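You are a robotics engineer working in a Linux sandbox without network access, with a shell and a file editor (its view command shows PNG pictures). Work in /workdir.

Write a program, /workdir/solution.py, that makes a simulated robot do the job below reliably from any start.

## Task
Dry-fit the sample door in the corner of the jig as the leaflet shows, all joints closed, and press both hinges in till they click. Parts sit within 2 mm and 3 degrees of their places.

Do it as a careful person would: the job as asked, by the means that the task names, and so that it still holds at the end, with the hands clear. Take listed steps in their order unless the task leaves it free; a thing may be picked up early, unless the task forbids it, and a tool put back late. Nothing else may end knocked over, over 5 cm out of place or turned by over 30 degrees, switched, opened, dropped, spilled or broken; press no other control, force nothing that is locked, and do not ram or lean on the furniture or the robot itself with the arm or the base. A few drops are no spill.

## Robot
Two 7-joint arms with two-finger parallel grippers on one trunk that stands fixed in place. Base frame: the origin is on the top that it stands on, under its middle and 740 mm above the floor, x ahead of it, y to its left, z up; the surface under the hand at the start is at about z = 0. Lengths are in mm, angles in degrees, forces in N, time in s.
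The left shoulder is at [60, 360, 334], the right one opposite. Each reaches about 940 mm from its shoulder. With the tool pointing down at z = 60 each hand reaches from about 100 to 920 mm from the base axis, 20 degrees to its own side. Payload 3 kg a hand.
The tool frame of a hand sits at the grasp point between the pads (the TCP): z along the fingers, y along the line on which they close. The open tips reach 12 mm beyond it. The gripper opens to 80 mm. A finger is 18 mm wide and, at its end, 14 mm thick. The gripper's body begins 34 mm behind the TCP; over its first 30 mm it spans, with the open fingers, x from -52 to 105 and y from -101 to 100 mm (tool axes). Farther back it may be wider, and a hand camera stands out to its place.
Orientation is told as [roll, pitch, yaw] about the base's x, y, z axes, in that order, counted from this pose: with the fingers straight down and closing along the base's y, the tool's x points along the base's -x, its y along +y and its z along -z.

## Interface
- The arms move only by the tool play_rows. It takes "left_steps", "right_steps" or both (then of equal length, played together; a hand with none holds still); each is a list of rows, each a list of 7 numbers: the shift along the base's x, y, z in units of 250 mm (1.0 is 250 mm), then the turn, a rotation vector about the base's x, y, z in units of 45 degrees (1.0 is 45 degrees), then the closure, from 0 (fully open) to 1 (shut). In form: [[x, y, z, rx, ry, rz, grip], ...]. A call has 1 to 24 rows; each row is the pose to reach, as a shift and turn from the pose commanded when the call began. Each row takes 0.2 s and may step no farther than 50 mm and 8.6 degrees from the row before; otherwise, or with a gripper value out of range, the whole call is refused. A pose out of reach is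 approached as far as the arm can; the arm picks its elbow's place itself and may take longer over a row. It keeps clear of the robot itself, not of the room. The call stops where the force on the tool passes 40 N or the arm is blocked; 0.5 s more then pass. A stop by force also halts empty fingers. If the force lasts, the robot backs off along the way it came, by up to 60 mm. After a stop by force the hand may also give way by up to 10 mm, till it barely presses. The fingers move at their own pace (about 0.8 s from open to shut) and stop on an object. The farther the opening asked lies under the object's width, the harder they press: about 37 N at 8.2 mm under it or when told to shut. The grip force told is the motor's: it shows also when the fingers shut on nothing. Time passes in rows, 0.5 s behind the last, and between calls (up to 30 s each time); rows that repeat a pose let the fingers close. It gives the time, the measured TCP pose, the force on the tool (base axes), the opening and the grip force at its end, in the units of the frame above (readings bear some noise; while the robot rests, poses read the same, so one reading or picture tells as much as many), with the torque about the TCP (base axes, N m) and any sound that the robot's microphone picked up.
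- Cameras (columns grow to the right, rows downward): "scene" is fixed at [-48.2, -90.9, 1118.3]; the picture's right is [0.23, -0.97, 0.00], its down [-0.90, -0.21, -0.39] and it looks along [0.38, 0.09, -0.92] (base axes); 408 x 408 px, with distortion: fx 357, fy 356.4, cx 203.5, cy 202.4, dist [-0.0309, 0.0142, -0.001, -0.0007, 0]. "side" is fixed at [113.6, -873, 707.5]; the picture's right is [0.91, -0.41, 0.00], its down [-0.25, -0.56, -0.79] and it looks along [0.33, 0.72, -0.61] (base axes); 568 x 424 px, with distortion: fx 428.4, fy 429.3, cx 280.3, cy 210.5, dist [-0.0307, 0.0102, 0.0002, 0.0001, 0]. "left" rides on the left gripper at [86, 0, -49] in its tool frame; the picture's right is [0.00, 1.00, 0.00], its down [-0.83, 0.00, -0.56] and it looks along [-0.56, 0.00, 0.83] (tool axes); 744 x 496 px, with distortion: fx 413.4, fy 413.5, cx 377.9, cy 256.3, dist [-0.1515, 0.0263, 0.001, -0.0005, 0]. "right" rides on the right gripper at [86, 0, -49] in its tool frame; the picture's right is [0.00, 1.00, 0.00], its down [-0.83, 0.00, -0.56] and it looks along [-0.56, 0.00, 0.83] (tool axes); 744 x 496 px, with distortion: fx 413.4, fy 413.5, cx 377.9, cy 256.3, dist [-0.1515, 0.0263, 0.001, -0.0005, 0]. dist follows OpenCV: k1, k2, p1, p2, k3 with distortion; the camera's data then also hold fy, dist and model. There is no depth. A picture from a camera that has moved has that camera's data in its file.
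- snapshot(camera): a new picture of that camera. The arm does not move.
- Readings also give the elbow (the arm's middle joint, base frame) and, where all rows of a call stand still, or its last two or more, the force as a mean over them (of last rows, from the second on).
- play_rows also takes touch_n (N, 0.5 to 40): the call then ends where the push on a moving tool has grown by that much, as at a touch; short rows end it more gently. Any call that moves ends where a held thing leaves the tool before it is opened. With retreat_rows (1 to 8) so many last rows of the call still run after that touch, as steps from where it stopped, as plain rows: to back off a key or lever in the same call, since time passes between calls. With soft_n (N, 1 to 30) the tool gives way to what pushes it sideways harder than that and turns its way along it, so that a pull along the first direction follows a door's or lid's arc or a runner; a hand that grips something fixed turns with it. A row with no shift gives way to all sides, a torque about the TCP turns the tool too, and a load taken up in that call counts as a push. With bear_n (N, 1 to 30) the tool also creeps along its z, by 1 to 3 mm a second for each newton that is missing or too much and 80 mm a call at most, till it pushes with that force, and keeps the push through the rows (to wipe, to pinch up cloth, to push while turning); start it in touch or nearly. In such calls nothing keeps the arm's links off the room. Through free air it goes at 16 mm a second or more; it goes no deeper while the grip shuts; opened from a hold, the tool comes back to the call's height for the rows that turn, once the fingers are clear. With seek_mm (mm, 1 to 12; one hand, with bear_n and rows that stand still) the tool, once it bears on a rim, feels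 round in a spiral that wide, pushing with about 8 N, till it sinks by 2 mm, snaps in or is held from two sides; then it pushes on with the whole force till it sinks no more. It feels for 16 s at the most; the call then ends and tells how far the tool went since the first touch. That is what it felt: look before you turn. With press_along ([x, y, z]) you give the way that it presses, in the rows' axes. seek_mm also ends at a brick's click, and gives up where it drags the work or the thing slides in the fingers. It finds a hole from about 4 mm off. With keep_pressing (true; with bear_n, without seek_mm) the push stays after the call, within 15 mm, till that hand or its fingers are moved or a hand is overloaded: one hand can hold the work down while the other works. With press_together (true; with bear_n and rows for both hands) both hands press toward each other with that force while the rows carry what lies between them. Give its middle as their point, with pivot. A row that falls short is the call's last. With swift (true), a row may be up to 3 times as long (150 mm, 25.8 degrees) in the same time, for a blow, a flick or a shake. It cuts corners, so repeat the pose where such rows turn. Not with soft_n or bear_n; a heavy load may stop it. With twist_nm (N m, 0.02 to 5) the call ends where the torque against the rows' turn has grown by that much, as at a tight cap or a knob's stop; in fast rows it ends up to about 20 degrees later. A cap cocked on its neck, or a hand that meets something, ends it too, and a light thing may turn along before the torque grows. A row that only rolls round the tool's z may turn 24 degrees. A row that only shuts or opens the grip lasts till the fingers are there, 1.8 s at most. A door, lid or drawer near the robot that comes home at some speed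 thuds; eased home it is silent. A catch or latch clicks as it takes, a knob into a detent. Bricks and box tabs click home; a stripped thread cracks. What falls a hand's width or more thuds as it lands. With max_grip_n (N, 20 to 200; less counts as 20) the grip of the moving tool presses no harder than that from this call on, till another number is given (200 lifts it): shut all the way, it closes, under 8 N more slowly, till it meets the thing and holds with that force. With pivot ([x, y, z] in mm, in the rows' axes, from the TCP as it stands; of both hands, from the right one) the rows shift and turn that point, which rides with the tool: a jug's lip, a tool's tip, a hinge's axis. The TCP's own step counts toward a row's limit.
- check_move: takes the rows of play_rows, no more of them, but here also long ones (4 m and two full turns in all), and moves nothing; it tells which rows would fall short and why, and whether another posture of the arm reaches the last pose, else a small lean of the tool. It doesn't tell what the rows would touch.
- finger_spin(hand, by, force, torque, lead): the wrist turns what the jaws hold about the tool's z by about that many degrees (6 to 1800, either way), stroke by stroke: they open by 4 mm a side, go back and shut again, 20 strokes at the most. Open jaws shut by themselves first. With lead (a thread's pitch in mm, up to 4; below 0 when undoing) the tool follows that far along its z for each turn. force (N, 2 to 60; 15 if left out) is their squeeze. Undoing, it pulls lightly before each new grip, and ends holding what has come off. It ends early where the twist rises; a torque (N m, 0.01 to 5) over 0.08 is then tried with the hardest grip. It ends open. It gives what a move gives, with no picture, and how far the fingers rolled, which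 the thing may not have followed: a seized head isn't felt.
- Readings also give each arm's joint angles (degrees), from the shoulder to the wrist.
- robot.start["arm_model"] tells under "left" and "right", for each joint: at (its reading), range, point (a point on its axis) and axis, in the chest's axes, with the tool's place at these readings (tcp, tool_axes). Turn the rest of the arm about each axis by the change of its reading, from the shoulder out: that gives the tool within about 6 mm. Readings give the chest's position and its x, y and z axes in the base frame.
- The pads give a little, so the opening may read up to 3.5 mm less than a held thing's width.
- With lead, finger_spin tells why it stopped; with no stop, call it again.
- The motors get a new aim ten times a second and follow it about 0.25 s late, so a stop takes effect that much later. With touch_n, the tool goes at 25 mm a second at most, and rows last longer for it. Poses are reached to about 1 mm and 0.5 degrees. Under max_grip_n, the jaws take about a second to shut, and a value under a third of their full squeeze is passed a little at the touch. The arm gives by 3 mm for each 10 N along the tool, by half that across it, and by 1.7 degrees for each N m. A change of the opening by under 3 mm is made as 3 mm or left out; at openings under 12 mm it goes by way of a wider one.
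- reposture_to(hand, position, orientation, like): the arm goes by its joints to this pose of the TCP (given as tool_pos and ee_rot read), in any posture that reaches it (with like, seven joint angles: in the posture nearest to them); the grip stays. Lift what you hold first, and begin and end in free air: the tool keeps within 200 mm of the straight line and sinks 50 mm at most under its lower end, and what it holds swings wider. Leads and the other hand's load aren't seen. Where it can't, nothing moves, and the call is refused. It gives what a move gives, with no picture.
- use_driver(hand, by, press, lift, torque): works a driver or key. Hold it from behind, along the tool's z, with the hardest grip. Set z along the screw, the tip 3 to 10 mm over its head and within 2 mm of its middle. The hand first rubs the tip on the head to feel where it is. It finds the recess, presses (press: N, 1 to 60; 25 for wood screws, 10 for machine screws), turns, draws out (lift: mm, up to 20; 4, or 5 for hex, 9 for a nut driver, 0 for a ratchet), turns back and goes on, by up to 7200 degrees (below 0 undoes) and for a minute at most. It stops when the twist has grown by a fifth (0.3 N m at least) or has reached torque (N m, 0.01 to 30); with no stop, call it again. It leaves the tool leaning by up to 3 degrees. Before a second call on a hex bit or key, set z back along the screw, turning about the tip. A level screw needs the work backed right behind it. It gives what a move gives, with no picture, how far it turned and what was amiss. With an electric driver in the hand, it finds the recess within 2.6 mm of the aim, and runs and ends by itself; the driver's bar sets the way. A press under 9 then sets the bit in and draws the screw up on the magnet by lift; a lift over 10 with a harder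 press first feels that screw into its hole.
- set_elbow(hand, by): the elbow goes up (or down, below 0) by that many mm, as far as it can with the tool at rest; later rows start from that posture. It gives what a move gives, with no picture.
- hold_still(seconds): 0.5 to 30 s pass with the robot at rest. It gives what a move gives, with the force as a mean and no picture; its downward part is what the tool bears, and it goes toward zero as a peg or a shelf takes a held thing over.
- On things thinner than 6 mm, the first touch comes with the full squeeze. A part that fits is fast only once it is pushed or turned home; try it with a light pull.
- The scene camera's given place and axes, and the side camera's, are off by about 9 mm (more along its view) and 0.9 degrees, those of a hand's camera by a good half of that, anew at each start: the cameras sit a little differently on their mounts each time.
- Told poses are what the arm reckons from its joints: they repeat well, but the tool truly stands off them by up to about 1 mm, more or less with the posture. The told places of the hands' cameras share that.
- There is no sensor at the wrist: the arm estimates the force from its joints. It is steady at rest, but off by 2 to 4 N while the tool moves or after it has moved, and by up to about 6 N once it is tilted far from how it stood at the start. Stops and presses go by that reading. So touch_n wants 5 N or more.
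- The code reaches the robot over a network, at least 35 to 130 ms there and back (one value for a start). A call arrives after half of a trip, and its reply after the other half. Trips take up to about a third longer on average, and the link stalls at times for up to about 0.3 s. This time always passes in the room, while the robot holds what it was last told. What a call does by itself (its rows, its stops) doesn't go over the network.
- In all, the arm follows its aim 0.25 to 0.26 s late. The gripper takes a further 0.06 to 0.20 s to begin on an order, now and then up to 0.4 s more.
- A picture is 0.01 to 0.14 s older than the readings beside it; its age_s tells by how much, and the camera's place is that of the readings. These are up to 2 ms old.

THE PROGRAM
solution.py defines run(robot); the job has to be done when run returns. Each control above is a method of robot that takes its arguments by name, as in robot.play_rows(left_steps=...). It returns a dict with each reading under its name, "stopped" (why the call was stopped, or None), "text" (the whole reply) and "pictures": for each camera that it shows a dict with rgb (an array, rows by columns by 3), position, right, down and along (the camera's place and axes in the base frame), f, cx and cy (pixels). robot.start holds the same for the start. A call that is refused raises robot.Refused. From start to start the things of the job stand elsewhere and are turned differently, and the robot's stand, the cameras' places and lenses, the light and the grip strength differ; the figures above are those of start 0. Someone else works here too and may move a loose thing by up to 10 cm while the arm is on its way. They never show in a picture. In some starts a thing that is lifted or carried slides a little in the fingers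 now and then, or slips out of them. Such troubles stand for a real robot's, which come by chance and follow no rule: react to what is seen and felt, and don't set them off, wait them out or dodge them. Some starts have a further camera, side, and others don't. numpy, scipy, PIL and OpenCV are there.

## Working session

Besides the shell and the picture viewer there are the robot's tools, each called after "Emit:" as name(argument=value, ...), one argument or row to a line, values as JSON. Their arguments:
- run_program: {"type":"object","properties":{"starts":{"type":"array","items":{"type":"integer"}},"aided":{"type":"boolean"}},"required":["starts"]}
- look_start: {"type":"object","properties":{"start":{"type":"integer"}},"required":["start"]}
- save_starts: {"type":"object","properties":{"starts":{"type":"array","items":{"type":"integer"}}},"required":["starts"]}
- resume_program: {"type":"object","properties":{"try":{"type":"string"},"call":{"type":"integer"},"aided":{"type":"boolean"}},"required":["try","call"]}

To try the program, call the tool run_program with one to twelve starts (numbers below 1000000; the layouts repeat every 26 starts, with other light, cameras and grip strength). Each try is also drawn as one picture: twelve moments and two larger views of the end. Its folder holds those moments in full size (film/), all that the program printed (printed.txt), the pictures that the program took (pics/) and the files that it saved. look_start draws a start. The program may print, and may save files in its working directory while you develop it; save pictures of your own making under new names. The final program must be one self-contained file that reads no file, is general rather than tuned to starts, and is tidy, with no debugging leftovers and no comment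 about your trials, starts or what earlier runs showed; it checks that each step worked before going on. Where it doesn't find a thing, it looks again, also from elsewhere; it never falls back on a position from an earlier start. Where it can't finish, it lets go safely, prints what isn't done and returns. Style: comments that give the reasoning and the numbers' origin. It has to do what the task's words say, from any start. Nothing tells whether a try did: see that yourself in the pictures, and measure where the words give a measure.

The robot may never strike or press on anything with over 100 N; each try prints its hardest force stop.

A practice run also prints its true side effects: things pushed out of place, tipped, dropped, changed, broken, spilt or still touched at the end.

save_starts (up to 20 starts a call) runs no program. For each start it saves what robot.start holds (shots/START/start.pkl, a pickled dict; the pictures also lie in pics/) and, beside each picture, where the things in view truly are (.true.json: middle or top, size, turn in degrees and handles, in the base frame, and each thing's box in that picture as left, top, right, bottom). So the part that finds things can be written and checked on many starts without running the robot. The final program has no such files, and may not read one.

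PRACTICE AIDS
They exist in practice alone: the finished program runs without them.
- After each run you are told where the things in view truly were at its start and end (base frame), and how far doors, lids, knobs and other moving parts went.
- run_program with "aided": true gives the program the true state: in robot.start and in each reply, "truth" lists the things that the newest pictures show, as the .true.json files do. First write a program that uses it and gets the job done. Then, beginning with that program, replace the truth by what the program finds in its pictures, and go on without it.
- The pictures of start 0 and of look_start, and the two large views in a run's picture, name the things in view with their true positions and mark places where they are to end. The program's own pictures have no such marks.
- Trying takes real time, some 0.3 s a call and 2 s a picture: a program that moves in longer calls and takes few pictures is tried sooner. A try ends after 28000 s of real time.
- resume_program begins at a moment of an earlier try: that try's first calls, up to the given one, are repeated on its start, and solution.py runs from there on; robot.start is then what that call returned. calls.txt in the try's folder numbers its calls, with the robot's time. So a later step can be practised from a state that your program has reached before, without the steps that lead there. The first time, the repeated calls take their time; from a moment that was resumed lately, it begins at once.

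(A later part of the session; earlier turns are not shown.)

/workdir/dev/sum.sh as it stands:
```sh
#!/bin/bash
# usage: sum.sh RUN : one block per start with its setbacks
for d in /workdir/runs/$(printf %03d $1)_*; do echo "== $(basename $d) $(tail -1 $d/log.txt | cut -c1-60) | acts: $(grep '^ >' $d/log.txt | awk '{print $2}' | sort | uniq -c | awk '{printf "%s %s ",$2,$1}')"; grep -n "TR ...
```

Emit:
run_program(
  starts=[108,112,114,115,116,117,119,120,121,123,124,126],
)

```text
start 108: the program ran to its end; ended at 1220 s after 789 calls; force stops 0; side effects: none; picture: runs/022_start108/film.png
truly, at the start (base frame, mm): bored stile middle [332.0, 349.0, 10.0], turned 4.0 degrees; door rail middle [146.0, 525.0, 10.0], turned 21.0 degrees; door rail middle [492.0, 548.0, 10.0], turned 3.0 degrees; plain stile middle [404.0, 439.0, 10.0], turned -2.0 degrees; beaded slat middle [198.0, -263.0, 15.0], turned -73.0 degrees; beaded slat middle [266.0, -245.0, 15.0], turned -74.0 degrees; beaded slat middle [332.0, -223.0, 15.0], turned -73.0 degrees; beaded slat middle [400.0, -205.0, 15.0], turned -74.0 degrees; cup hinge middle [507.0, -369.0, 9.0], turned -75.0 degrees; cup hinge middle [579.0, -194.0, 9.0], turned -65.0 degrees; leaflet middle [647.0, 95.0, 133.0], turned -90.0 degrees; palm sander switch middle [898.0, -318.0, 223.0], turned to -0.0 degrees (shut 0.0, open 50.0); battery pack middle [930.0, -280.0, 297.0], turned -130.0 degrees; line laser switch middle [915.0, 140.0, 273.0], turned to -0.0 degrees (shut 0.0, open 50.0); line laser middle [920.0, 135.0, 211.0], turned -90.0 degrees; palm sander middle [957.0, -247.0, 221.0], turned -130.0 degrees
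truly, at the end (base frame, mm): bored stile middle [472.0, 107.0, 22.0], turned -90.0 degrees; door rail middle [372.0, -17.0, 22.0], turned -180.0 degrees; door rail middle [372.0, 231.0, 22.0], turned 0.0 degrees; plain stile middle [272.0, 107.0, 22.0], turned 90.0 degrees; beaded slat middle [313.0, 106.0, 21.0], turned 90.0 degrees; beaded slat middle [353.0, 107.0, 21.0], turned 90.0 degrees; beaded slat middle [394.0, 108.0, 21.0], turned -90.0 degrees; beaded slat middle [434.0, 107.0, 21.0], turned -90.0 degrees; cup hinge middle [479.0, 197.0, 61.0], turned -90.0 degrees; cup hinge middle [479.0, 17.0, 61.0], turned -90.0 degrees; leg mount middle [387.0, -552.0, 28.0], turned 0.0 degrees; leg mount middle [273.0, -552.0, 28.0], turned 0.0 degrees; leg mount middle [387.0, -472.0, 28.0], turned 0.0 degrees; leg mount middle [273.0, -472.0, 28.0], turned 0.0 degrees; drilled board middle [330.0, -512.0, 10.0], turned -90.0 degrees; toe kick clip middle [495.0, -553.0, 14.0], turned -82.0 degrees
truly, parts that move: palm sander switch turns from 0 (shut) to 50 (open) degrees: -0 at the start, -0 to -0 on the way, -0 at the end; line laser switch turns from 0 (shut) to 50 (open) degrees: -0 at the start, -0 to -0 on the way, -0 at the end; sander pad turns from 0 (shut) to 360 (open) degrees: -0 at the start, -0 to -0 on the way, -0 at the end; moisture meter power button slides from 0 (shut) to 3 (open) mm: -0 at the start, -0 to -0 on the way, -0 at the end
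The door is closed and both hinges have clicked in.

start 112: the program ran to its end; ended at 319 s after 205 calls; force stops 0; side effects: none; picture: runs/022_start112/film.png
truly, at the start (base frame, mm): bored stile middle [370.0, 356.0, 10.0], turned 3.0 degrees; door rail middle [227.0, 545.0, 10.0], turned -175.0 degrees; door rail middle [454.0, 522.0, 10.0], turned 0.0 degrees; plain stile middle [377.0, 438.0, 10.0], turned 0.0 degrees; beaded slat middle [216.0, -297.0, 15.0], turned -63.0 degrees; beaded slat middle [279.0, -267.0, 15.0], turned -64.0 degrees; beaded slat middle [341.0, -233.0, 15.0], turned -63.0 degrees; beaded slat middle [404.0, -204.0, 15.0], turned -64.0 degrees; cup hinge middle [670.0, -181.0, 9.0], turned -119.0 degrees; cup hinge middle [619.0, -309.0, 9.0], turned 41.0 degrees; palm sander switch middle [899.0, -317.0, 223.0], turned to -0.0 degrees (shut 0.0, open 50.0); moisture meter power button middle [895.0, 30.0, 191.0], slid to -0.0 (shut 0.0, open 3.0); battery pack middle [930.0, -280.0, 297.0], turned -130.0 degrees; palm sander middle [957.0, -247.0, 221.0], turned -130.0 degrees; leaflet middle [654.0, 103.0, 133.0], turned -90.0 degrees; sander pad middle [930.0, -280.0, 166.0], turned to -0.0 degrees (shut 0.0, open 360.0)
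truly, at the end (base frame, mm): bored stile middle [384.0, 321.0, 10.0], turned -2.0 degrees; door rail middle [227.0, 545.0, 10.0], turned -175.0 degrees; door rail middle [454.0, 522.0, 10.0], turned 0.0 degrees; plain stile middle [377.0, 438.0, 10.0], turned 0.0 degrees; beaded slat middle [216.0, -297.0, 15.0], turned -63.0 degrees; beaded slat middle [279.0, -267.0, 15.0], turned -64.0 degrees; beaded slat middle [341.0, -233.0, 15.0], turned -63.0 degrees; beaded slat middle [404.0, -204.0, 15.0], turned -64.0 degrees; cup hinge middle [670.0, -181.0, 9.0], turned -119.0 degrees; cup hinge middle [619.0, -309.0, 9.0], turned 41.0 degrees; leg mount middle [387.0, -552.0, 28.0], turned 0.0 degrees; leg mount middle [273.0, -552.0, 28.0], turned 0.0 degrees; leg mount middle [387.0, -472.0, 28.0], turned 0.0 degrees; leg mount middle [273.0, -472.0, 28.0], turned 0.0 degrees; drilled board middle [330.0, -512.0, 10.0], turned -90.0 degrees; toe kick clip middle [495.0, -552.0, 14.0], turned -82.0 degrees
truly, parts that move: palm sander switch turns from 0 (shut) to 50 (open) degrees: -0 at the start, -0 to -0 on the way, -0 at the end; moisture meter power button slides from 0 (shut) to 3 (open) mm: -0 at the start, -0 to -0 on the way, -0 at the end; sander pad turns from 0 (shut) to 360 (open) degrees: -0 at the start, -0 to -0 on the way, -0 at the end; laser measure read button slides from 0 (shut) to 3 (open) mm: -0 at the start, -0 to -0 on the way, -0 at the end; line laser switch turns from 0 (shut) to 50 (open) degrees: -0 at the start, -0 to -0 on the way, -0 at the end
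Stopped: the fingers met something on their way down.
Not done: bored stile, first rail, slat 1, slat 2, slat 3, slat 4, second rail, plain stile, first hinge, second hinge, a last look that shows all joints closed

start 114: the program ran to its end; ended at 1087 s after 725 calls; force stops 0; side effects: none; picture: runs/022_start114/film.png
truly, at the start (base frame, mm): bored stile middle [462.0, 301.0, 10.0], turned -1.0 degrees; door rail middle [224.0, 468.0, 10.0], turned -5.0 degrees; door rail middle [521.0, 463.0, 10.0], turned 179.0 degrees; plain stile middle [377.0, 388.0, 10.0], turned -1.0 degrees; beaded slat middle [187.0, -243.0, 15.0], turned -114.0 degrees; beaded slat middle [250.0, -274.0, 15.0], turned -116.0 degrees; beaded slat middle [314.0, -302.0, 15.0], turned -114.0 degrees; beaded slat middle [377.0, -333.0, 15.0], turned -116.0 degrees; cup hinge middle [609.0, -261.0, 9.0], turned -75.0 degrees; cup hinge middle [539.0, -423.0, 9.0], turned -79.0 degrees; leaflet middle [647.0, 29.0, 133.0], turned -91.0 degrees; slat rest middle [282.0, -287.0, 6.0], turned -115.0 degrees; leg mount middle [387.0, -522.0, 28.0], turned 0.0 degrees; toe kick clip middle [495.0, -521.0, 14.0], turned -96.0 degrees
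truly, at the end (base frame, mm): bored stile middle [472.0, 55.0, 22.0], turned -90.0 degrees; door rail middle [224.0, 468.0, 10.0], turned -5.0 degrees; door rail middle [372.0, 181.0, 22.0], turned 0.0 degrees; plain stile middle [377.0, 388.0, 10.0], turned -1.0 degrees; beaded slat middle [312.0, 56.0, 21.0], turned 90.0 degrees; beaded slat middle [352.0, 43.0, 21.0], turned 90.0 degrees; beaded slat middle [392.0, 46.0, 21.0], turned -90.0 degrees; beaded slat middle [432.0, 50.0, 21.0], turned -90.0 degrees; cup hinge middle [609.0, -261.0, 9.0], turned -75.0 degrees; cup hinge middle [539.0, -423.0, 9.0], turned -79.0 degrees; leg mount middle [387.0, -602.0, 28.0], turned 0.0 degrees; leg mount middle [273.0, -602.0, 28.0], turned 0.0 degrees; leg mount middle [387.0, -522.0, 28.0], turned 0.0 degrees; leg mount middle [273.0, -522.0, 28.0], turned 0.0 degrees; drilled board middle [330.0, -562.0, 10.0], turned -90.0 degrees; toe kick clip middle [495.0, -603.0, 14.0], turned -82.0 degrees
truly, parts that move: palm sander switch turns from 0 (shut) to 50 (open) degrees: -0 at the start, -0 to -0 on the way, -0 at the end; moisture meter power button slides from 0 (shut) to 3 (open) mm: -0 at the start, -0 to -0 on the way, -0 at the end; sander pad turns from 0 (shut) to 360 (open) degrees: -0 at the start, -0 to -0 on the way, -0 at the end; laser measure read button slides from 0 (shut) to 3 (open) mm: -0 at the start, -0 to -0 on the way, -0 at the end
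Stopped: no arm reaches there.
Not done: second rail, plain stile, first hinge, second hinge, a last look that shows all joints closed

start 115: the program ran to its end; ended at 1129 s after 712 calls; force stops 0; side effects: none; picture: runs/022_start115/film.png
truly, at the start (base frame, mm): bored stile middle [308.0, 369.0, 10.0], turned 4.0 degrees; door rail middle [264.0, 542.0, 10.0], turned -6.0 degrees; door rail middle [592.0, 432.0, 10.0], turned -15.0 degrees; plain stile middle [276.0, 453.0, 10.0], turned 1.0 degrees; beaded slat middle [212.0, -232.0, 15.0], turned -98.0 degrees; beaded slat middle [281.0, -244.0, 15.0], turned -99.0 degrees; beaded slat middle [350.0, -253.0, 15.0], turned -98.0 degrees; beaded slat middle [419.0, -266.0, 15.0], turned -99.0 degrees; cup hinge middle [514.0, -395.0, 9.0], turned -97.0 degrees; cup hinge middle [632.0, -223.0, 9.0], turned -40.0 degrees; palm sander switch middle [898.0, -318.0, 223.0], turned to -0.0 degrees (shut 0.0, open 50.0); leaflet middle [654.0, 103.0, 133.0], turned -90.0 degrees; battery pack middle [930.0, -280.0, 297.0], turned -130.0 degrees; line laser switch middle [915.0, 140.0, 273.0], turned to -0.0 degrees (shut 0.0, open 50.0); line laser middle [920.0, 135.0, 211.0], turned -90.0 degrees; palm sander middle [957.0, -247.0, 221.0], turned -130.0 degrees
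truly, at the end (base frame, mm): bored stile middle [472.0, 106.0, 22.0], turned -90.0 degrees; door rail middle [372.0, -17.0, 22.0], turned 180.0 degrees; door rail middle [372.0, 231.0, 22.0], turned 0.0 degrees; plain stile middle [272.0, 107.0, 22.0], turned 90.0 degrees; beaded slat middle [312.0, 108.0, 21.0], turned 90.0 degrees; beaded slat middle [352.0, 106.0, 21.0], turned -90.0 degrees; beaded slat middle [393.0, 107.0, 21.0], turned -90.0 degrees; beaded slat middle [433.0, 108.0, 21.0], turned -90.0 degrees; cup hinge middle [479.0, 196.0, 61.0], turned -90.0 degrees; cup hinge middle [479.0, 16.0, 61.0], turned -90.0 degrees; leg mount middle [387.0, -552.0, 28.0], turned 0.0 degrees; leg mount middle [273.0, -552.0, 28.0], turned 0.0 degrees; leg mount middle [387.0, -472.0, 28.0], turned 0.0 degrees; leg mount middle [273.0, -472.0, 28.0], turned 0.0 degrees; drilled board middle [330.0, -512.0, 10.0], turned -90.0 degrees; toe kick clip middle [495.0, -553.0, 14.0], turned -82.0 degrees
truly, parts that move: palm sander switch turns from 0 (shut) to 50 (open) degrees: -0 at the start, -0 to -0 on the way, -0 at the end; line laser switch turns from 0 (shut) to 50 (open) degrees: -0 at the start, -0 to -0 on the way, -0 at the end; sander pad turns from 0 (shut) to 360 (open) degrees: -0 at the start, -0 to -0 on the way, -0 at the end; moisture meter power button slides from 0 (shut) to 3 (open) mm: -0 at the start, -0 to -0 on the way, -0 at the end
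The door is closed and both hinges have clicked in.

start 116: the program ran to its end; ended at 1033 s after 704 calls; force stops 0; side effects: none; picture: runs/022_start116/film.png
truly, at the start (base frame, mm): bored stile middle [370.0, 249.0, 10.0], turned -1.0 degrees; door rail middle [312.0, 437.0, 10.0], turned -7.0 degrees; door rail middle [617.0, 366.0, 10.0], turned 77.0 degrees; plain stile middle [377.0, 347.0, 10.0], turned 3.0 degrees; beaded slat middle [245.0, -317.0, 15.0], turned -91.0 degrees; beaded slat middle [315.0, -321.0, 15.0], turned -92.0 degrees; beaded slat middle [385.0, -321.0, 15.0], turned -91.0 degrees; beaded slat middle [455.0, -325.0, 15.0], turned -92.0 degrees; cup hinge middle [592.0, -255.0, 9.0], turned 39.0 degrees; cup hinge middle [554.0, -327.0, 9.0], turned -23.0 degrees; leaflet middle [654.0, 3.0, 133.0], turned -90.0 degrees; slat rest middle [350.0, -320.0, 6.0], turned -92.0 degrees; palm sander switch middle [898.0, -418.0, 223.0], turned to -0.0 degrees (shut 0.0, open 50.0); battery pack middle [930.0, -380.0, 297.0], turned -130.0 degrees; toe kick clip middle [495.0, -571.0, 14.0], turned -96.0 degrees; palm sander middle [957.0, -347.0, 221.0], turned -130.0 degrees
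truly, at the end (base frame, mm): bored stile middle [472.0, 6.0, 22.0], turned -90.0 degrees; door rail middle [372.0, -117.0, 22.0], turned -180.0 degrees; door rail middle [372.0, 131.0, 22.0], turned 0.0 degrees; plain stile middle [272.0, 7.0, 22.0], turned 90.0 degrees; beaded slat middle [312.0, 7.0, 21.0], turned 91.0 degrees; beaded slat middle [353.0, 7.0, 21.0], turned -89.0 degrees; beaded slat middle [393.0, 8.0, 21.0], turned -90.0 degrees; beaded slat middle [433.0, 7.0, 21.0], turned -90.0 degrees; cup hinge middle [479.0, -84.0, 61.0], turned -90.0 degrees; cup hinge middle [479.0, 96.0, 61.0], turned -90.0 degrees; leg mount middle [387.0, -572.0, 28.0], turned 0.0 degrees; leg mount middle [273.0, -572.0, 28.0], turned 0.0 degrees; leg mount middle [387.0, -652.0, 28.0], turned 0.0 degrees; leg mount middle [273.0, -652.0, 28.0], turned 0.0 degrees; drilled board middle [330.0, -612.0, 10.0], turned -90.0 degrees; toe kick clip middle [495.0, -571.0, 14.0], turned -96.0 degrees
truly, parts that move: palm sander switch turns from 0 (shut) to 50 (open) degrees: -0 at the start, -0 to -0 on the way, -0 at the end; line laser switch turns from 0 (shut) to 50 (open) degrees: -0 at the start, -0 to -0 on the way, -0 at the end; sander pad turns from 0 (shut) to 360 (open) degrees: -0 at the start, -0 to -0 on the way, -0 at the end; moisture meter power button slides from 0 (shut) to 3 (open) mm: -0 at the start, -0 to -0 on the way, -0 at the end; laser measure read button slides from 0 (shut) to 3 (open) mm: -0 at the start, -0 to -0 on the way, -0 at the end
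The door is closed and both hinges have clicked in.

start 117: the program ran to its end; ended at 982 s after 681 calls; force stops 0; side effects: none; picture: runs/022_start117/film.png
truly, at the start (base frame, mm): bored stile middle [375.0, 348.0, 10.0], turned 1.0 degrees; door rail middle [237.0, 523.0, 10.0], turned 3.0 degrees; door rail middle [554.0, 545.0, 10.0], turned -13.0 degrees; plain stile middle [421.0, 434.0, 10.0], turned 4.0 degrees; beaded slat middle [211.0, -200.0, 15.0], turned -103.0 degrees; beaded slat middle [279.0, -218.0, 15.0], turned -104.0 degrees; beaded slat middle [347.0, -233.0, 15.0], turned -103.0 degrees; beaded slat middle [415.0, -251.0, 15.0], turned -104.0 degrees; cup hinge middle [547.0, -217.0, 9.0], turned 91.0 degrees; cup hinge middle [587.0, -347.0, 9.0], turned 77.0 degrees; leaflet middle [644.0, 78.0, 133.0], turned -91.0 degrees; slat rest middle [313.0, -225.0, 6.0], turned -104.0 degrees; moisture meter power button middle [895.0, 30.0, 191.0], slid to -0.0 (shut 0.0, open 3.0); palm sander switch middle [899.0, -317.0, 223.0], turned to -0.0 degrees (shut 0.0, open 50.0); moisture meter middle [926.0, 30.0, 174.0], turned 0.0 degrees; battery pack middle [930.0, -280.0, 297.0], turned -130.0 degrees
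truly, at the end (base frame, mm): bored stile middle [472.0, 107.0, 22.0], turned -90.0 degrees; door rail middle [372.0, -17.0, 22.0], turned -180.0 degrees; door rail middle [372.0, 231.0, 22.0], turned 0.0 degrees; plain stile middle [272.0, 107.0, 22.0], turned 90.0 degrees; beaded slat middle [313.0, 107.0, 21.0], turned 90.0 degrees; beaded slat middle [353.0, 108.0, 21.0], turned -90.0 degrees; beaded slat middle [394.0, 107.0, 21.0], turned -90.0 degrees; beaded slat middle [434.0, 108.0, 21.0], turned -90.0 degrees; cup hinge middle [479.0, 17.0, 61.0], turned -90.0 degrees; cup hinge middle [479.0, 197.0, 61.0], turned -90.0 degrees; leg mount middle [273.0, -552.0, 28.0], turned 0.0 degrees; leg mount middle [387.0, -552.0, 28.0], turned 0.0 degrees; leg mount middle [273.0, -472.0, 28.0], turned 0.0 degrees; leg mount middle [387.0, -472.0, 28.0], turned 0.0 degrees; drilled board middle [330.0, -512.0, 10.0], turned -90.0 degrees; toe kick clip middle [495.0, -552.0, 14.0], turned -82.0 degrees
truly, parts that move: moisture meter power button slides from 0 (shut) to 3 (open) mm: -0 at the start, -0 to -0 on the way, -0 at the end; palm sander switch turns from 0 (shut) to 50 (open) degrees: -0 at the start, -0 to -0 on the way, -0 at the end; line laser switch turns from 0 (shut) to 50 (open) degrees: -0 at the start, -0 to -0 on the way, -0 at the end; sander pad turns from 0 (shut) to 360 (open) degrees: -0 at the start, -0 to -0 on the way, -0 at the end; laser measure read button slides from 0 (shut) to 3 (open) mm: -0 at the start, -0 to -0 on the way, -0 at the end
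The door is closed and both hinges have clicked in.

start 119: the program ran to its end; ended at 831 s after 547 calls; force stops 0; side effects: none; picture: runs/022_start119/film.png
truly, at the start (base frame, mm): bored stile middle [285.0, 297.0, 10.0], turned 6.0 degrees; door rail middle [163.0, 508.0, 10.0], turned 5.0 degrees; door rail middle [403.0, 485.0, 10.0], turned 0.0 degrees; plain stile middle [372.0, 395.0, 10.0], turned -2.0 degrees; beaded slat middle [203.0, -269.0, 15.0], turned -105.0 degrees; beaded slat middle [270.0, -290.0, 15.0], turned -106.0 degrees; beaded slat middle [338.0, -307.0, 15.0], turned -105.0 degrees; beaded slat middle [405.0, -328.0, 15.0], turned -106.0 degrees; cup hinge middle [531.0, -369.0, 9.0], turned -107.0 degrees; cup hinge middle [527.0, -258.0, 9.0], turned -58.0 degrees; leaflet middle [594.0, 53.0, 133.0], turned -90.0 degrees; line laser switch middle [865.0, 90.0, 273.0], turned to -0.0 degrees (shut 0.0, open 50.0); line laser middle [870.0, 85.0, 211.0], turned -90.0 degrees; moisture meter power button middle [845.0, -20.0, 191.0], slid to -0.0 (shut 0.0, open 3.0); moisture meter middle [876.0, -20.0, 174.0], turned 0.0 degrees; palm sander switch middle [849.0, -367.0, 223.0], turned to -0.0 degrees (shut 0.0, open 50.0)
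truly, at the end (base frame, mm): bored stile middle [422.0, 57.0, 22.0], turned -90.0 degrees; door rail middle [190.0, 375.0, 10.0], turned -91.0 degrees; door rail middle [322.0, 181.0, 22.0], turned 0.0 degrees; plain stile middle [372.0, 395.0, 10.0], turned -2.0 degrees; beaded slat middle [262.0, 56.0, 21.0], turned 90.0 degrees; beaded slat middle [302.0, 57.0, 21.0], turned 90.0 degrees; beaded slat middle [343.0, 57.0, 21.0], turned -90.0 degrees; beaded slat middle [383.0, 58.0, 21.0], turned -90.0 degrees; cup hinge middle [531.0, -369.0, 9.0], turned -107.0 degrees; cup hinge middle [527.0, -258.0, 9.0], turned -58.0 degrees; leg mount middle [337.0, -602.0, 28.0], turned 0.0 degrees; leg mount middle [337.0, -522.0, 28.0], turned 0.0 degrees; leg mount middle [223.0, -602.0, 28.0], turned 0.0 degrees; leg mount middle [223.0, -522.0, 28.0], turned 0.0 degrees; drilled board middle [280.0, -562.0, 10.0], turned -90.0 degrees; toe kick clip middle [445.0, -602.0, 14.0], turned -82.0 degrees
truly, parts that move: line laser switch turns from 0 (shut) to 50 (open) degrees: -0 at the start, -0 to -0 on the way, -0 at the end; moisture meter power button slides from 0 (shut) to 3 (open) mm: -0 at the start, -0 to -0 on the way, -0 at the end; palm sander switch turns from 0 (shut) to 50 (open) degrees: -0 at the start, -0 to -0 on the way, -0 at the end; sander pad turns from 0 (shut) to 360 (open) degrees: -0 at the start, -0 to -0 on the way, -0 at the end; laser measure read button slides from 0 (shut) to 3 (open) mm: -0 at the start, -0 to -0 on the way, -0 at the end
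Stopped: no arm reaches there.
Not done: second rail, plain stile, first hinge, second hinge, a last look that shows all joints closed

start 120: the program ran to its end; ended at 1023 s after 673 calls; force stops 0; side effects: none; picture: runs/022_start120/film.png
truly, at the start (base frame, mm): bored stile middle [376.0, 336.0, 10.0], turned 3.0 degrees; door rail middle [238.0, 531.0, 10.0], turned 5.0 degrees; door rail middle [616.0, 460.0, 10.0], turned -89.0 degrees; plain stile middle [385.0, 449.0, 10.0], turned 0.0 degrees; beaded slat middle [193.0, -193.0, 15.0], turned -99.0 degrees; beaded slat middle [262.0, -206.0, 15.0], turned -100.0 degrees; beaded slat middle [331.0, -216.0, 15.0], turned -99.0 degrees; beaded slat middle [400.0, -229.0, 15.0], turned -100.0 degrees; cup hinge middle [622.0, -181.0, 9.0], turned 123.0 degrees; cup hinge middle [490.0, -364.0, 9.0], turned -179.0 degrees; leaflet middle [654.0, 103.0, 133.0], turned -90.0 degrees; slat rest middle [297.0, -210.0, 6.0], turned -99.0 degrees; line laser switch middle [915.0, 140.0, 273.0], turned to -0.0 degrees (shut 0.0, open 50.0); moisture meter power button middle [895.0, 30.0, 191.0], slid to -0.0 (shut 0.0, open 3.0); line laser middle [920.0, 135.0, 211.0], turned -90.0 degrees; battery pack middle [930.0, -280.0, 297.0], turned -130.0 degrees
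truly, at the end (base frame, mm): bored stile middle [472.0, 106.0, 22.0], turned -90.0 degrees; door rail middle [372.0, -17.0, 22.0], turned -180.0 degrees; door rail middle [372.0, 231.0, 22.0], turned 0.0 degrees; plain stile middle [272.0, 107.0, 22.0], turned 90.0 degrees; beaded slat middle [312.0, 107.0, 21.0], turned 90.0 degrees; beaded slat middle [353.0, 108.0, 21.0], turned -90.0 degrees; beaded slat middle [393.0, 108.0, 21.0], turned -90.0 degrees; beaded slat middle [433.0, 107.0, 21.0], turned -90.0 degrees; cup hinge middle [479.0, 16.0, 61.0], turned -90.0 degrees; cup hinge middle [479.0, 196.0, 61.0], turned -90.0 degrees; leg mount middle [273.0, -552.0, 28.0], turned 0.0 degrees; leg mount middle [387.0, -552.0, 28.0], turned 0.0 degrees; leg mount middle [273.0, -472.0, 28.0], turned 0.0 degrees; leg mount middle [387.0, -472.0, 28.0], turned 0.0 degrees; drilled board middle [330.0, -512.0, 10.0], turned -90.0 degrees; toe kick clip middle [495.0, -552.0, 14.0], turned -82.0 degrees
truly, parts that move: line laser switch turns from 0 (shut) to 50 (open) degrees: -0 at the start, -0 to -0 on the way, -0 at the end; moisture meter power button slides from 0 (shut) to 3 (open) mm: -0 at the start, -0 to -0 on the way, -0 at the end; sander pad turns from 0 (shut) to 360 (open) degrees: -0 at the start, -0 to -0 on the way, -0 at the end; laser measure read button slides from 0 (shut) to 3 (open) mm: -0 at the start, -0 to -0 on the way, -0 at the end
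The door is closed and both hinges have clicked in.

start 121: the program ran to its end; ended at 1412 s after 884 calls; force stops 1, the hardest at 40 N; side effects: none; picture: runs/022_start121/film.png
truly, at the start (base frame, mm): bored stile middle [320.0, 343.0, 10.0], turned 1.0 degrees; door rail middle [285.0, 548.0, 10.0], turned -1.0 degrees; door rail middle [464.0, 541.0, 10.0], turned -2.0 degrees; plain stile middle [478.0, 445.0, 10.0], turned -2.0 degrees; beaded slat middle [191.0, -232.0, 15.0], turned -85.0 degrees; beaded slat middle [261.0, -228.0, 15.0], turned -86.0 degrees; beaded slat middle [331.0, -220.0, 15.0], turned -85.0 degrees; beaded slat middle [401.0, -216.0, 15.0], turned -86.0 degrees; cup hinge middle [639.0, -183.0, 9.0], turned -102.0 degrees; cup hinge middle [504.0, -210.0, 9.0], turned -124.0 degrees; leaflet middle [645.0, 94.0, 133.0], turned -89.0 degrees; palm sander middle [957.0, -247.0, 221.0], turned -130.0 degrees; sander pad middle [930.0, -280.0, 166.0], turned to -0.0 degrees (shut 0.0, open 360.0); laser measure middle [980.0, -70.0, 173.0], turned 0.0 degrees; line laser middle [920.0, 135.0, 211.0], turned -90.0 degrees; toe kick clip middle [495.0, -471.0, 14.0], turned -96.0 degrees
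truly, at the end (base frame, mm): bored stile middle [472.0, 107.0, 22.0], turned -90.0 degrees; door rail middle [372.0, -17.0, 22.0], turned -180.0 degrees; door rail middle [372.0, 231.0, 22.0], turned 0.0 degrees; plain stile middle [272.0, 107.0, 22.0], turned 90.0 degrees; beaded slat middle [313.0, 108.0, 21.0], turned 90.0 degrees; beaded slat middle [354.0, 106.0, 21.0], turned -90.0 degrees; beaded slat middle [394.0, 106.0, 21.0], turned -90.0 degrees; beaded slat middle [434.0, 106.0, 21.0], turned -90.0 degrees; cup hinge middle [479.0, 17.0, 61.0], turned -91.0 degrees; cup hinge middle [479.0, 197.0, 61.0], turned -90.0 degrees; leg mount middle [387.0, -552.0, 28.0], turned 0.0 degrees; leg mount middle [273.0, -552.0, 28.0], turned 0.0 degrees; leg mount middle [387.0, -472.0, 28.0], turned 0.0 degrees; leg mount middle [273.0, -472.0, 28.0], turned 0.0 degrees; drilled board middle [330.0, -512.0, 10.0], turned -90.0 degrees; toe kick clip middle [495.0, -553.0, 14.0], turned -82.0 degrees
truly, parts that move: sander pad turns from 0 (shut) to 360 (open) degrees: -0 at the start, -0 to -0 on the way, -0 at the end; moisture meter power button slides from 0 (shut) to 3 (open) mm: -0 at the start, -0 to -0 on the way, -0 at the end
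The door is closed and both hinges have clicked in.

start 123: the program ran to its end; ended at 988 s after 666 calls; force stops 0; side effects: none; picture: runs/022_start123/film.png
truly, at the start (base frame, mm): bored stile middle [347.0, 251.0, 10.0], turned -5.0 degrees; door rail middle [257.0, 428.0, 10.0], turned -1.0 degrees; door rail middle [520.0, 450.0, 10.0], turned 2.0 degrees; plain stile middle [419.0, 345.0, 10.0], turned -3.0 degrees; beaded slat middle [246.0, -377.0, 15.0], turned -72.0 degrees; beaded slat middle [313.0, -357.0, 15.0], turned -73.0 degrees; beaded slat middle [379.0, -334.0, 15.0], turned -72.0 degrees; beaded slat middle [447.0, -314.0, 15.0], turned -73.0 degrees; cup hinge middle [594.0, -296.0, 9.0], turned -98.0 degrees; cup hinge middle [647.0, -410.0, 9.0], turned -177.0 degrees; leaflet middle [654.0, 3.0, 133.0], turned -90.0 degrees; line laser switch middle [915.0, 40.0, 273.0], turned to -0.0 degrees (shut 0.0, open 50.0); line laser middle [920.0, 35.0, 211.0], turned -90.0 degrees; slat rest middle [346.0, -345.0, 6.0], turned -72.0 degrees; toe kick clip middle [495.0, -571.0, 14.0], turned -96.0 degrees; moisture meter power button middle [895.0, -70.0, 191.0], slid to -0.0 (shut 0.0, open 3.0)
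truly, at the end (base frame, mm): bored stile middle [472.0, 7.0, 22.0], turned -90.0 degrees; door rail middle [372.0, -117.0, 22.0], turned 180.0 degrees; door rail middle [372.0, 131.0, 22.0], turned 0.0 degrees; plain stile middle [272.0, 7.0, 22.0], turned 90.0 degrees; beaded slat middle [312.0, 6.0, 21.0], turned -89.0 degrees; beaded slat middle [353.0, 6.0, 21.0], turned -89.0 degrees; beaded slat middle [393.0, 7.0, 21.0], turned -90.0 degrees; beaded slat middle [433.0, 7.0, 21.0], turned -90.0 degrees; cup hinge middle [479.0, -83.0, 61.0], turned -90.0 degrees; cup hinge middle [479.0, 97.0, 61.0], turned -90.0 degrees; leg mount middle [273.0, -572.0, 28.0], turned 0.0 degrees; leg mount middle [387.0, -572.0, 28.0], turned 0.0 degrees; leg mount middle [273.0, -652.0, 28.0], turned 0.0 degrees; leg mount middle [387.0, -652.0, 28.0], turned 0.0 degrees; drilled board middle [330.0, -612.0, 10.0], turned -90.0 degrees; toe kick clip middle [495.0, -571.0, 14.0], turned -96.0 degrees
truly, parts that move: line laser switch turns from 0 (shut) to 50 (open) degrees: -0 at the start, -0 to -0 on the way, -0 at the end; moisture meter power button slides from 0 (shut) to 3 (open) mm: -0 at the start, -0 to -0 on the way, -0 at the end; palm sander switch turns from 0 (shut) to 50 (open) degrees: -0 at the start, -0 to -0 on the way, -0 at the end; sander pad turns from 0 (shut) to 360 (open) degrees: -0 at the start, -0 to -0 on the way, -0 at the end; laser measure read button slides from 0 (shut) to 3 (open) mm: -0 at the start, -0 to -0 on the way, -0 at the end
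The door is closed and both hinges have clicked in.

start 124: the program ran to its end; ended at 2240 s after 1544 calls; force stops 1, the hardest at 40 N; side effects: none; picture: runs/022_start124/film.png
truly, at the start (base frame, mm): bored stile middle [310.0, 336.0, 10.0], turned -1.0 degrees; door rail middle [208.0, 537.0, 10.0], turned -5.0 degrees; door rail middle [405.0, 541.0, 10.0], turned 11.0 degrees; plain stile middle [283.0, 437.0, 10.0], turned 2.0 degrees; beaded slat middle [155.0, -216.0, 15.0], turned -86.0 degrees; beaded slat middle [225.0, -215.0, 15.0], turned -88.0 degrees; beaded slat middle [295.0, -209.0, 15.0], turned -86.0 degrees; beaded slat middle [365.0, -207.0, 15.0], turned -88.0 degrees; cup hinge middle [467.0, -276.0, 9.0], turned 175.0 degrees; cup hinge middle [575.0, -181.0, 9.0], turned -102.0 degrees; leaflet middle [604.0, 103.0, 133.0], turned -90.0 degrees; battery pack middle [880.0, -280.0, 297.0], turned -130.0 degrees; moisture meter power button middle [845.0, 30.0, 191.0], slid to -0.0 (shut 0.0, open 3.0); laser measure read button middle [910.0, -70.0, 189.0], slid to -0.0 (shut 0.0, open 3.0); palm sander middle [907.0, -247.0, 221.0], turned -130.0 degrees; moisture meter middle [876.0, 30.0, 174.0], turned 0.0 degrees
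truly, at the end (base frame, mm): bored stile middle [422.0, 106.0, 22.0], turned -90.0 degrees; door rail middle [322.0, -17.0, 22.0], turned 180.0 degrees; door rail middle [322.0, 231.0, 22.0], turned 0.0 degrees; plain stile middle [222.0, 107.0, 22.0], turned 90.0 degrees; beaded slat middle [261.0, 106.0, 21.0], turned 90.0 degrees; beaded slat middle [301.0, 107.0, 21.0], turned 90.0 degrees; beaded slat middle [341.0, 107.0, 21.0], turned -90.0 degrees; beaded slat middle [384.0, 106.0, 21.0], turned -90.0 degrees; cup hinge middle [429.0, 196.0, 61.0], turned -90.0 degrees; cup hinge middle [429.0, 16.0, 61.0], turned -90.0 degrees; leg mount middle [337.0, -552.0, 28.0], turned 0.0 degrees; leg mount middle [223.0, -552.0, 28.0], turned 0.0 degrees; leg mount middle [337.0, -472.0, 28.0], turned 0.0 degrees; drilled board middle [280.0, -512.0, 10.0], turned -90.0 degrees; toe kick clip middle [445.0, -553.0, 14.0], turned -82.0 degrees; leg mount middle [223.0, -472.0, 28.0], turned 0.0 degrees
truly, parts that move: moisture meter power button slides from 0 (shut) to 3 (open) mm: -0 at the start, -0 to -0 on the way, -0 at the end; laser measure read button slides from 0 (shut) to 3 (open) mm: -0 at the start, -0 to -0 on the way, -0 at the end; sander pad turns from 0 (shut) to 360 (open) degrees: -0 at the start, -0 to -0 on the way, -0 at the end; line laser switch turns from 0 (shut) to 50 (open) degrees: -0 at the start, -0 to -0 on the way, -0 at the end
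The door is closed and both hinges have clicked in.

start 126: the program ran to its end; ended at 938 s after 642 calls; force stops 0; side effects: none; picture: runs/022_start126/film.png
truly, at the start (base frame, mm): bored stile middle [353.0, 350.0, 10.0], turned 1.0 degrees; door rail middle [228.0, 519.0, 10.0], turned -12.0 degrees; door rail middle [413.0, 513.0, 10.0], turned 9.0 degrees; plain stile middle [409.0, 425.0, 10.0], turned 0.0 degrees; beaded slat middle [191.0, -250.0, 15.0], turned -91.0 degrees; beaded slat middle [261.0, -254.0, 15.0], turned -93.0 degrees; beaded slat middle [331.0, -255.0, 15.0], turned -91.0 degrees; beaded slat middle [401.0, -259.0, 15.0], turned -93.0 degrees; cup hinge middle [611.0, -328.0, 9.0], turned 88.0 degrees; cup hinge middle [515.0, -188.0, 9.0], turned 116.0 degrees; leaflet middle [642.0, 101.0, 133.0], turned -90.0 degrees; slat rest middle [296.0, -253.0, 6.0], turned -92.0 degrees; line laser middle [920.0, 135.0, 211.0], turned -90.0 degrees; moisture meter power button middle [895.0, 30.0, 191.0], slid to -0.0 (shut 0.0, open 3.0); toe kick clip middle [495.0, -471.0, 14.0], turned -96.0 degrees; leg mount middle [387.0, -472.0, 28.0], turned 0.0 degrees
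truly, at the end (base frame, mm): bored stile middle [472.0, 107.0, 22.0], turned -90.0 degrees; door rail middle [372.0, -17.0, 22.0], turned -180.0 degrees; door rail middle [372.0, 231.0, 22.0], turned 0.0 degrees; plain stile middle [272.0, 107.0, 22.0], turned 90.0 degrees; beaded slat middle [313.0, 106.0, 21.0], turned 90.0 degrees; beaded slat middle [353.0, 108.0, 21.0], turned 90.0 degrees; beaded slat middle [393.0, 106.0, 21.0], turned -90.0 degrees; beaded slat middle [434.0, 107.0, 21.0], turned -90.0 degrees; cup hinge middle [479.0, 197.0, 61.0], turned -90.0 degrees; cup hinge middle [479.0, 17.0, 61.0], turned -90.0 degrees; leg mount middle [273.0, -552.0, 28.0], turned 0.0 degrees; leg mount middle [387.0, -552.0, 28.0], turned 0.0 degrees; leg mount middle [273.0, -472.0, 28.0], turned 0.0 degrees; leg mount middle [387.0, -472.0, 28.0], turned 0.0 degrees; drilled board middle [330.0, -512.0, 10.0], turned -90.0 degrees; toe kick clip middle [495.0, -552.0, 14.0], turned -82.0 degrees
truly, parts that move: moisture meter power button slides from 0 (shut) to 3 (open) mm: -0 at the start, -0 to -0 on the way, -0 at the end; sander pad turns from 0 (shut) to 360 (open) degrees: -0 at the start, -0 to -0 on the way, -0 at the end; laser measure read button slides from 0 (shut) to 3 (open) mm: -0 at the start, -0 to -0 on the way, -0 at the end
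The door is closed and both hinges have clicked in.
```

```bash
cd /workdir; dev/sum.sh 22 5; echo; cut -c1-210 runs/022_start112/log.txt | sed -n 1,50p
```

```text
== 022_start108 The door is closed and both hinges have clicked in. | acts: lay 9 press_in 2 push 5 search 4 slide 4 stage 4 stand_up 4 
76:  TROUBLE the plain stile is not where it was
115:  TROUBLE the right hand was stopped near [-63. 460.  92.]: stopped in row 7 (right hand): the held thing 
128:  TROUBLE the left arm was stopped: stopped (left hand): the held thing left the tool; the commanded pose 
143:  TROUBLE the left hand was stopped near [128. 158.  91.]: stopped in row 5 (left hand): the held thing le
t1214 REVIEW (-0.6 0.9 -0.0) (0.0 0.2 -0.0) (0.0 0.0 0.0) (0.0 0.0 0.0) (0.0 0.0 0.0) (0.0 0.0 0.0) (0.0 0.6 -0.1) (-0.3 0.7 0.0)
== 022_start112 Not done: bored stile, first rail, slat 1, slat 2, slat 3, s | acts: lay 13 search 1 
16:  TROUBLE the left arm was stopped: stopped (left hand): the held thing left the tool; the commanded pose i
23:  TROUBLE the fingers met something on their way down
27:  TROUBLE the fingers met something on their way down
31:  TROUBLE the fingers met something on their way down
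35:  TROUBLE the fingers met something on their way down
== 022_start114 Not done: second rail, plain stile, first hinge, second hing | acts: lay 8 push 4 search 13 slide 2 take_out 7 
53:  TROUBLE the slat is not where it was
71:  TROUBLE no arm reaches there
82:  TROUBLE a slat is nowhere to be seen
95:  TROUBLE no arm reaches there
100:  TROUBLE no arm reaches there
t488 REVIEW (-0.3 0.4 -0.0) (-0.1 0.3 -0.1) (0.0 0.9 -0.0) (-0.0 -0.3 -0.1) (-0.5 0.2 -0.1)
== 022_start115 The door is closed and both hinges have clicked in. | acts: lay 11 press_in 2 push 4 search 1 slide 4 stage 2 stand_up 3 
32:  TROUBLE the right hand was stopped near [ 80. 510.  59.]: stopped in row 4 (right hand): the held thing l
59:  TROUBLE the fingers met something on their way down
65:  TROUBLE the fingers met something on their way down
99:  TROUBLE the left hand was stopped near [132. 161.  83.]: stopped in row 5 (left hand): the held thing lef
t1125 REVIEW (-0.5 0.9 -0.3) (0.0 -0.0 -0.0) (0.0 0.0 0.0) (0.0 0.0 0.0) (0.0 0.0 0.0) (0.0 0.0 0.0) (0.0 0.5 -0.0) (-0.2 0.1 0.0)
== 022_start116 The door is closed and both hinges have clicked in. | acts: lay 9 press_in 2 push 5 search 1 slide 8 stage 2 stand_up 2 
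126:  TROUBLE no arm reaches there
t1028 REVIEW (-0.6 1.0 0.0) (-0.0 0.0 0.1) (0.0 0.0 0.0) (0.0 0.0 0.0) (0.0 0.0 0.0) (0.0 0.0 0.0) (0.0 0.7 -0.0) (-0.2 0.3 0.1)
== 022_start117 The door is closed and both hinges have clicked in. | acts: lay 8 press_in 2 push 5 search 1 slide 6 stage 2 stand_up 2 
t977 REVIEW (-0.5 0.8 -0.1) (0.0 -0.1 -0.1) (0.0 0.0 0.0) (0.0 0.0 0.0) (0.0 0.0 0.0) (0.0 0.0 0.0) (0.0 0.2 0.0) (-0.2 0.3 -0.0)
== 022_start119 Not done: second rail, plain stile, first hinge, second hing | acts: lay 19 push 4 search 1 slide 2 
63:  TROUBLE the left arm was stopped: stopped (left hand): the held thing left the tool; the commanded pose i
70:  TROUBLE no arm reaches there
75:  TROUBLE no arm reaches there
80:  TROUBLE no arm reaches there
81:  TROUBLE no arm reaches there
t817 REVIEW (-0.5 0.6 -0.1) (-0.6 -0.1 -0.2) (0.0 -0.2 0.1) (-0.0 0.1 0.0) (-0.0 -0.1 -0.1) (-0.7 1.2 0.2)
== 022_start120 The door is closed and both hinges have clicked in. | acts: lay 9 press_in 2 push 6 slide 4 stage 2 stand_up 2 
50:  TROUBLE the fingers met something on their way down
116:  TROUBLE no arm reaches there
t1016 REVIEW (-0.6 1.0 -0.0) (0.0 -0.1 0.0) (0.0 0.0 0.0) (0.0 0.0 0.0) (0.0 0.0 0.0) (0.0 0.0 0.0) (0.0 0.6 -0.0) (-0.1 0.2 0.1)
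== 022_start121 The door is closed and both hinges have clicked in. | acts: lay 17 press_in 2 push 8 search 7 slide 5 stage 2 stand_up 2 
19:  TROUBLE the fingers met something on their way down
57:  TROUBLE the fingers met something on their way down
76:  TROUBLE the fingers met something on their way down
85:  TROUBLE the fingers met something on their way down
93:  TROUBLE the fingers met something on their way down
t1407 REVIEW (-0.8 0.5 0.0) (-0.0 0.1 0.2) (0.0 0.0 0.0) (0.0 0.0 0.0) (0.0 0.0 0.0) (0.0 0.0 0.0) (-0.0 0.7 -0.1) (0.1 0.3 0.1)
== 022_start123 The door is closed and both hinges have clicked in. | acts: lay 8 press_in 2 push 7 slide 5 stage 2 stand_up 2 
t983 REVIEW (-1.2 0.1 -0.0) (0.0 -0.6 0.0) (0.0 0.0 0.0) (0.0 0.0 0.0) (0.0 0.0 0.0) (0.0 0.0 0.0) (-0.0 0.8 -0.0) (-0.2 -0.1 0.1)
== 022_start124 The door is closed and both hinges have clicked in. | acts: lay 11 press_in 10 push 5 search 5 slide 22 stage 2 stand_up 2 take_out 2 
1:  TROUBLE no arm reaches there
52:  TROUBLE the fingers met something on their way down
112:  TROUBLE the plain stile could not be fitted
162:  TROUBLE the plain stile could not be fitted
176:  TROUBLE the left hand was stopped near [232. 122. 107.]: stopped in row 6 (left hand): the held thing le
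t2235 REVIEW (-0.3 0.8 -0.2) (0.0 0.5 0.0) (0.0 0.0 0.0) (0.0 0.0 0.0) (0.0 0.0 0.0) (0.0 0.0 0.0) (0.0 0.3 -0.2) (0.2 0.4 -0.0)
== 022_start126 The door is closed and both hinges have clicked in. | acts: lay 8 press_in 2 push 4 slide 4 stage 2 stand_up 2 
t933 REVIEW (-0.4 0.5 0.0) (-0.0 0.2 0.1) (0.0 0.0 0.0) (0.0 0.0 0.0) (0.0 0.0 0.0) (0.0 0.0 0.0) (0.0 0.5 -0.0) (-0.1 0.3 0.0)

  fit calibrate [1, 2, 3, 4, 5, 6, 7] [ 0.1 -3.5  0. ] y0.0 t0.0 moved [0.  0.1 0. ] s0.99 w0.98 k0.14 [4.22, -0.42, 2.39, 0.48, 0.23, -0.37]
  fit calibrate [8, 9, 10, 11, 12, 13, 14] [ 0.5 -4.1  0. ] y-0.0 t0.0 moved [-0.  0.  0.] s0.85 w0.85 k0.15 [-0.2, 0.47, -0.95, 0.05, -0.59, -0.17]
  fit find_leaflet [15] [-58.5 158.    0. ] y90.1 t63.0 moved [1.5 2.  0. ] s0.55 w0.19 k1.00 
 found bored stile [130.4 -96.6  19. ] y-177.0 t0.0
 found plain stile [ 123.4 -178.6   19. ] y-0.5 t0.0
 found rail [  46.  -262.5   19. ] y-0.1 t0.0
 found rail [ 272.9 -285.2   19. ] y5.0 t0.0
 found slat [220.3 526.5  18. ] y116.3 t0.0
 found slat [ 95.4 463.4  18. ] y116.4 t0.0
 found slat [158.8 493.3  18. ] y117.5 t0.0
 found slat [283.4 556.4  18. ] y117.4 t0.0
 found hinge [-197.7  455.6   17.5] y60.7 t107.5
t122 bored stile offset [102.07, -248.19, -12.0] yaw 92.99  t0.0
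 > lay
  HEARD thud t137 [-0.5 -0.3  0.8]
  TROUBLE the left arm was stopped: stopped (left hand): the held thing left the tool; the commanded pose is now the measured one
  best measure [22] [110.6 -47.8 106.4] y178.5 t0.1 moved [-5.3  5.6  0. ] s0.36 w0.00 k2.23
  fit measure [22] [100.3 -47.4 107. ] y179.1 t3.9 moved [-10.4   0.4   0.6] s0.57 w0.21 k2.02 
 > search
t146 bored stile offset [88.44, -214.82, -12.0] yaw 88.41  t0.0
 > lay
  move l t155 aim [101.8 -61.7  35.3] d [-0.4 -0.1  0. ] F [-2.2  0.8  3.1] gap 59.9 J [-3, 15, 8, 153, -2, 30, 5] stopped in row 3 (left hand): the force on the tool changed by as much as w 
  TROUBLE the fingers met something on their way down
t159 bored stile offset [88.5, -214.86, -12.0] yaw 88.40  t0.0
 > lay
  move l t168 aim [ 85.8 -61.1  34.9] d [-0.2  0.2  0. ] F [-2.  -1.   2.8] gap 59.9 J [2, 15, 4, 154, 0, 23, 5] stopped in row 3 (left hand): the force on the tool changed by as much as w 
  TROUBLE the fingers met something on their way down
t171 bored stile offset [88.13, -213.92, -12.0] yaw 88.61  t0.0
 > lay
  move l t180 aim [116.6 -61.9  36. ] d [-0.5 -0.   0. ] F [-1.7 -0.9  2.6] gap 59.9 J [-1, 16, 6, 151, 0, 37, 4] stopped in row 3 (left hand): the force on the tool changed by as much as w 
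  TROUBLE the fingers met something on their way down
t184 bored stile offset [87.98, -213.84, -12.0] yaw 88.53  t0.0
 > lay
  move l t194 aim [131.4 -62.3  35.8] d [-0.4  0.7  0. ] F [-2.1  1.1  3.8] gap 59.9 J [-18, 16, 21, 154, -8, 36, 10] stopped in row 3 (left hand): the force on the tool changed by as much as w 
  TROUBLE the fingers met something on their way down
t198 bored stile offset [88.41, -214.64, -12.0] yaw 88.44  t0.0
 > lay
  move l t207 aim [101.8 -61.7  35.4] d [-0.3  0.4  0. ] F [-1.2  1.7  2. ] gap 59.9 J [-2, 15, 7, 153, -1, 30, 5] stopped in row 3 (left hand): the force on the tool changed by as much as w 
  TROUBLE the fingers met something on their way down
t211 bored stile offset [88.38, -214.51, -12.0] yaw 88.36  t0.0
 > lay
  move l t220 aim [ 85.5 -60.9  34.7] d [ 0.2 -0.1  0. ] F [-2.4  0.5  3.5] gap 59.9 J [4, 15, 2, 154, 2, 23, 3] stopped in row 3 (left hand): the force on the tool changed by as much as w 
  TROUBLE the fingers met something on their way down
t223 bored stile offset [87.9, -213.76, -12.0] yaw 88.41  t0.0
 > lay
  move l t232 aim [ 71.2 -60.8  35.4] d [-0.1 -0.   0. ] F [-0.4 -0.4  5.4] gap 59.9 J [1, 18, 4, 147, 0, 33, 4] stopped in row 3 (left hand): the force on the tool changed by as much as w 
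  TROUBLE the fingers met something on their way down
t236 bored stile offset [87.87, -213.78, -12.0] yaw 88.49  t0.0
 > lay
  move l t244 aim [ 85.5 -61.   35. ] d [-0.7  0.3  0. ] F [-2.1  0.5  1.1] gap 59.9 J [20, 16, -11, 154, 12, 23, -4] stopped in row 3 (left hand): the force on the tool changed by as much as w 
```

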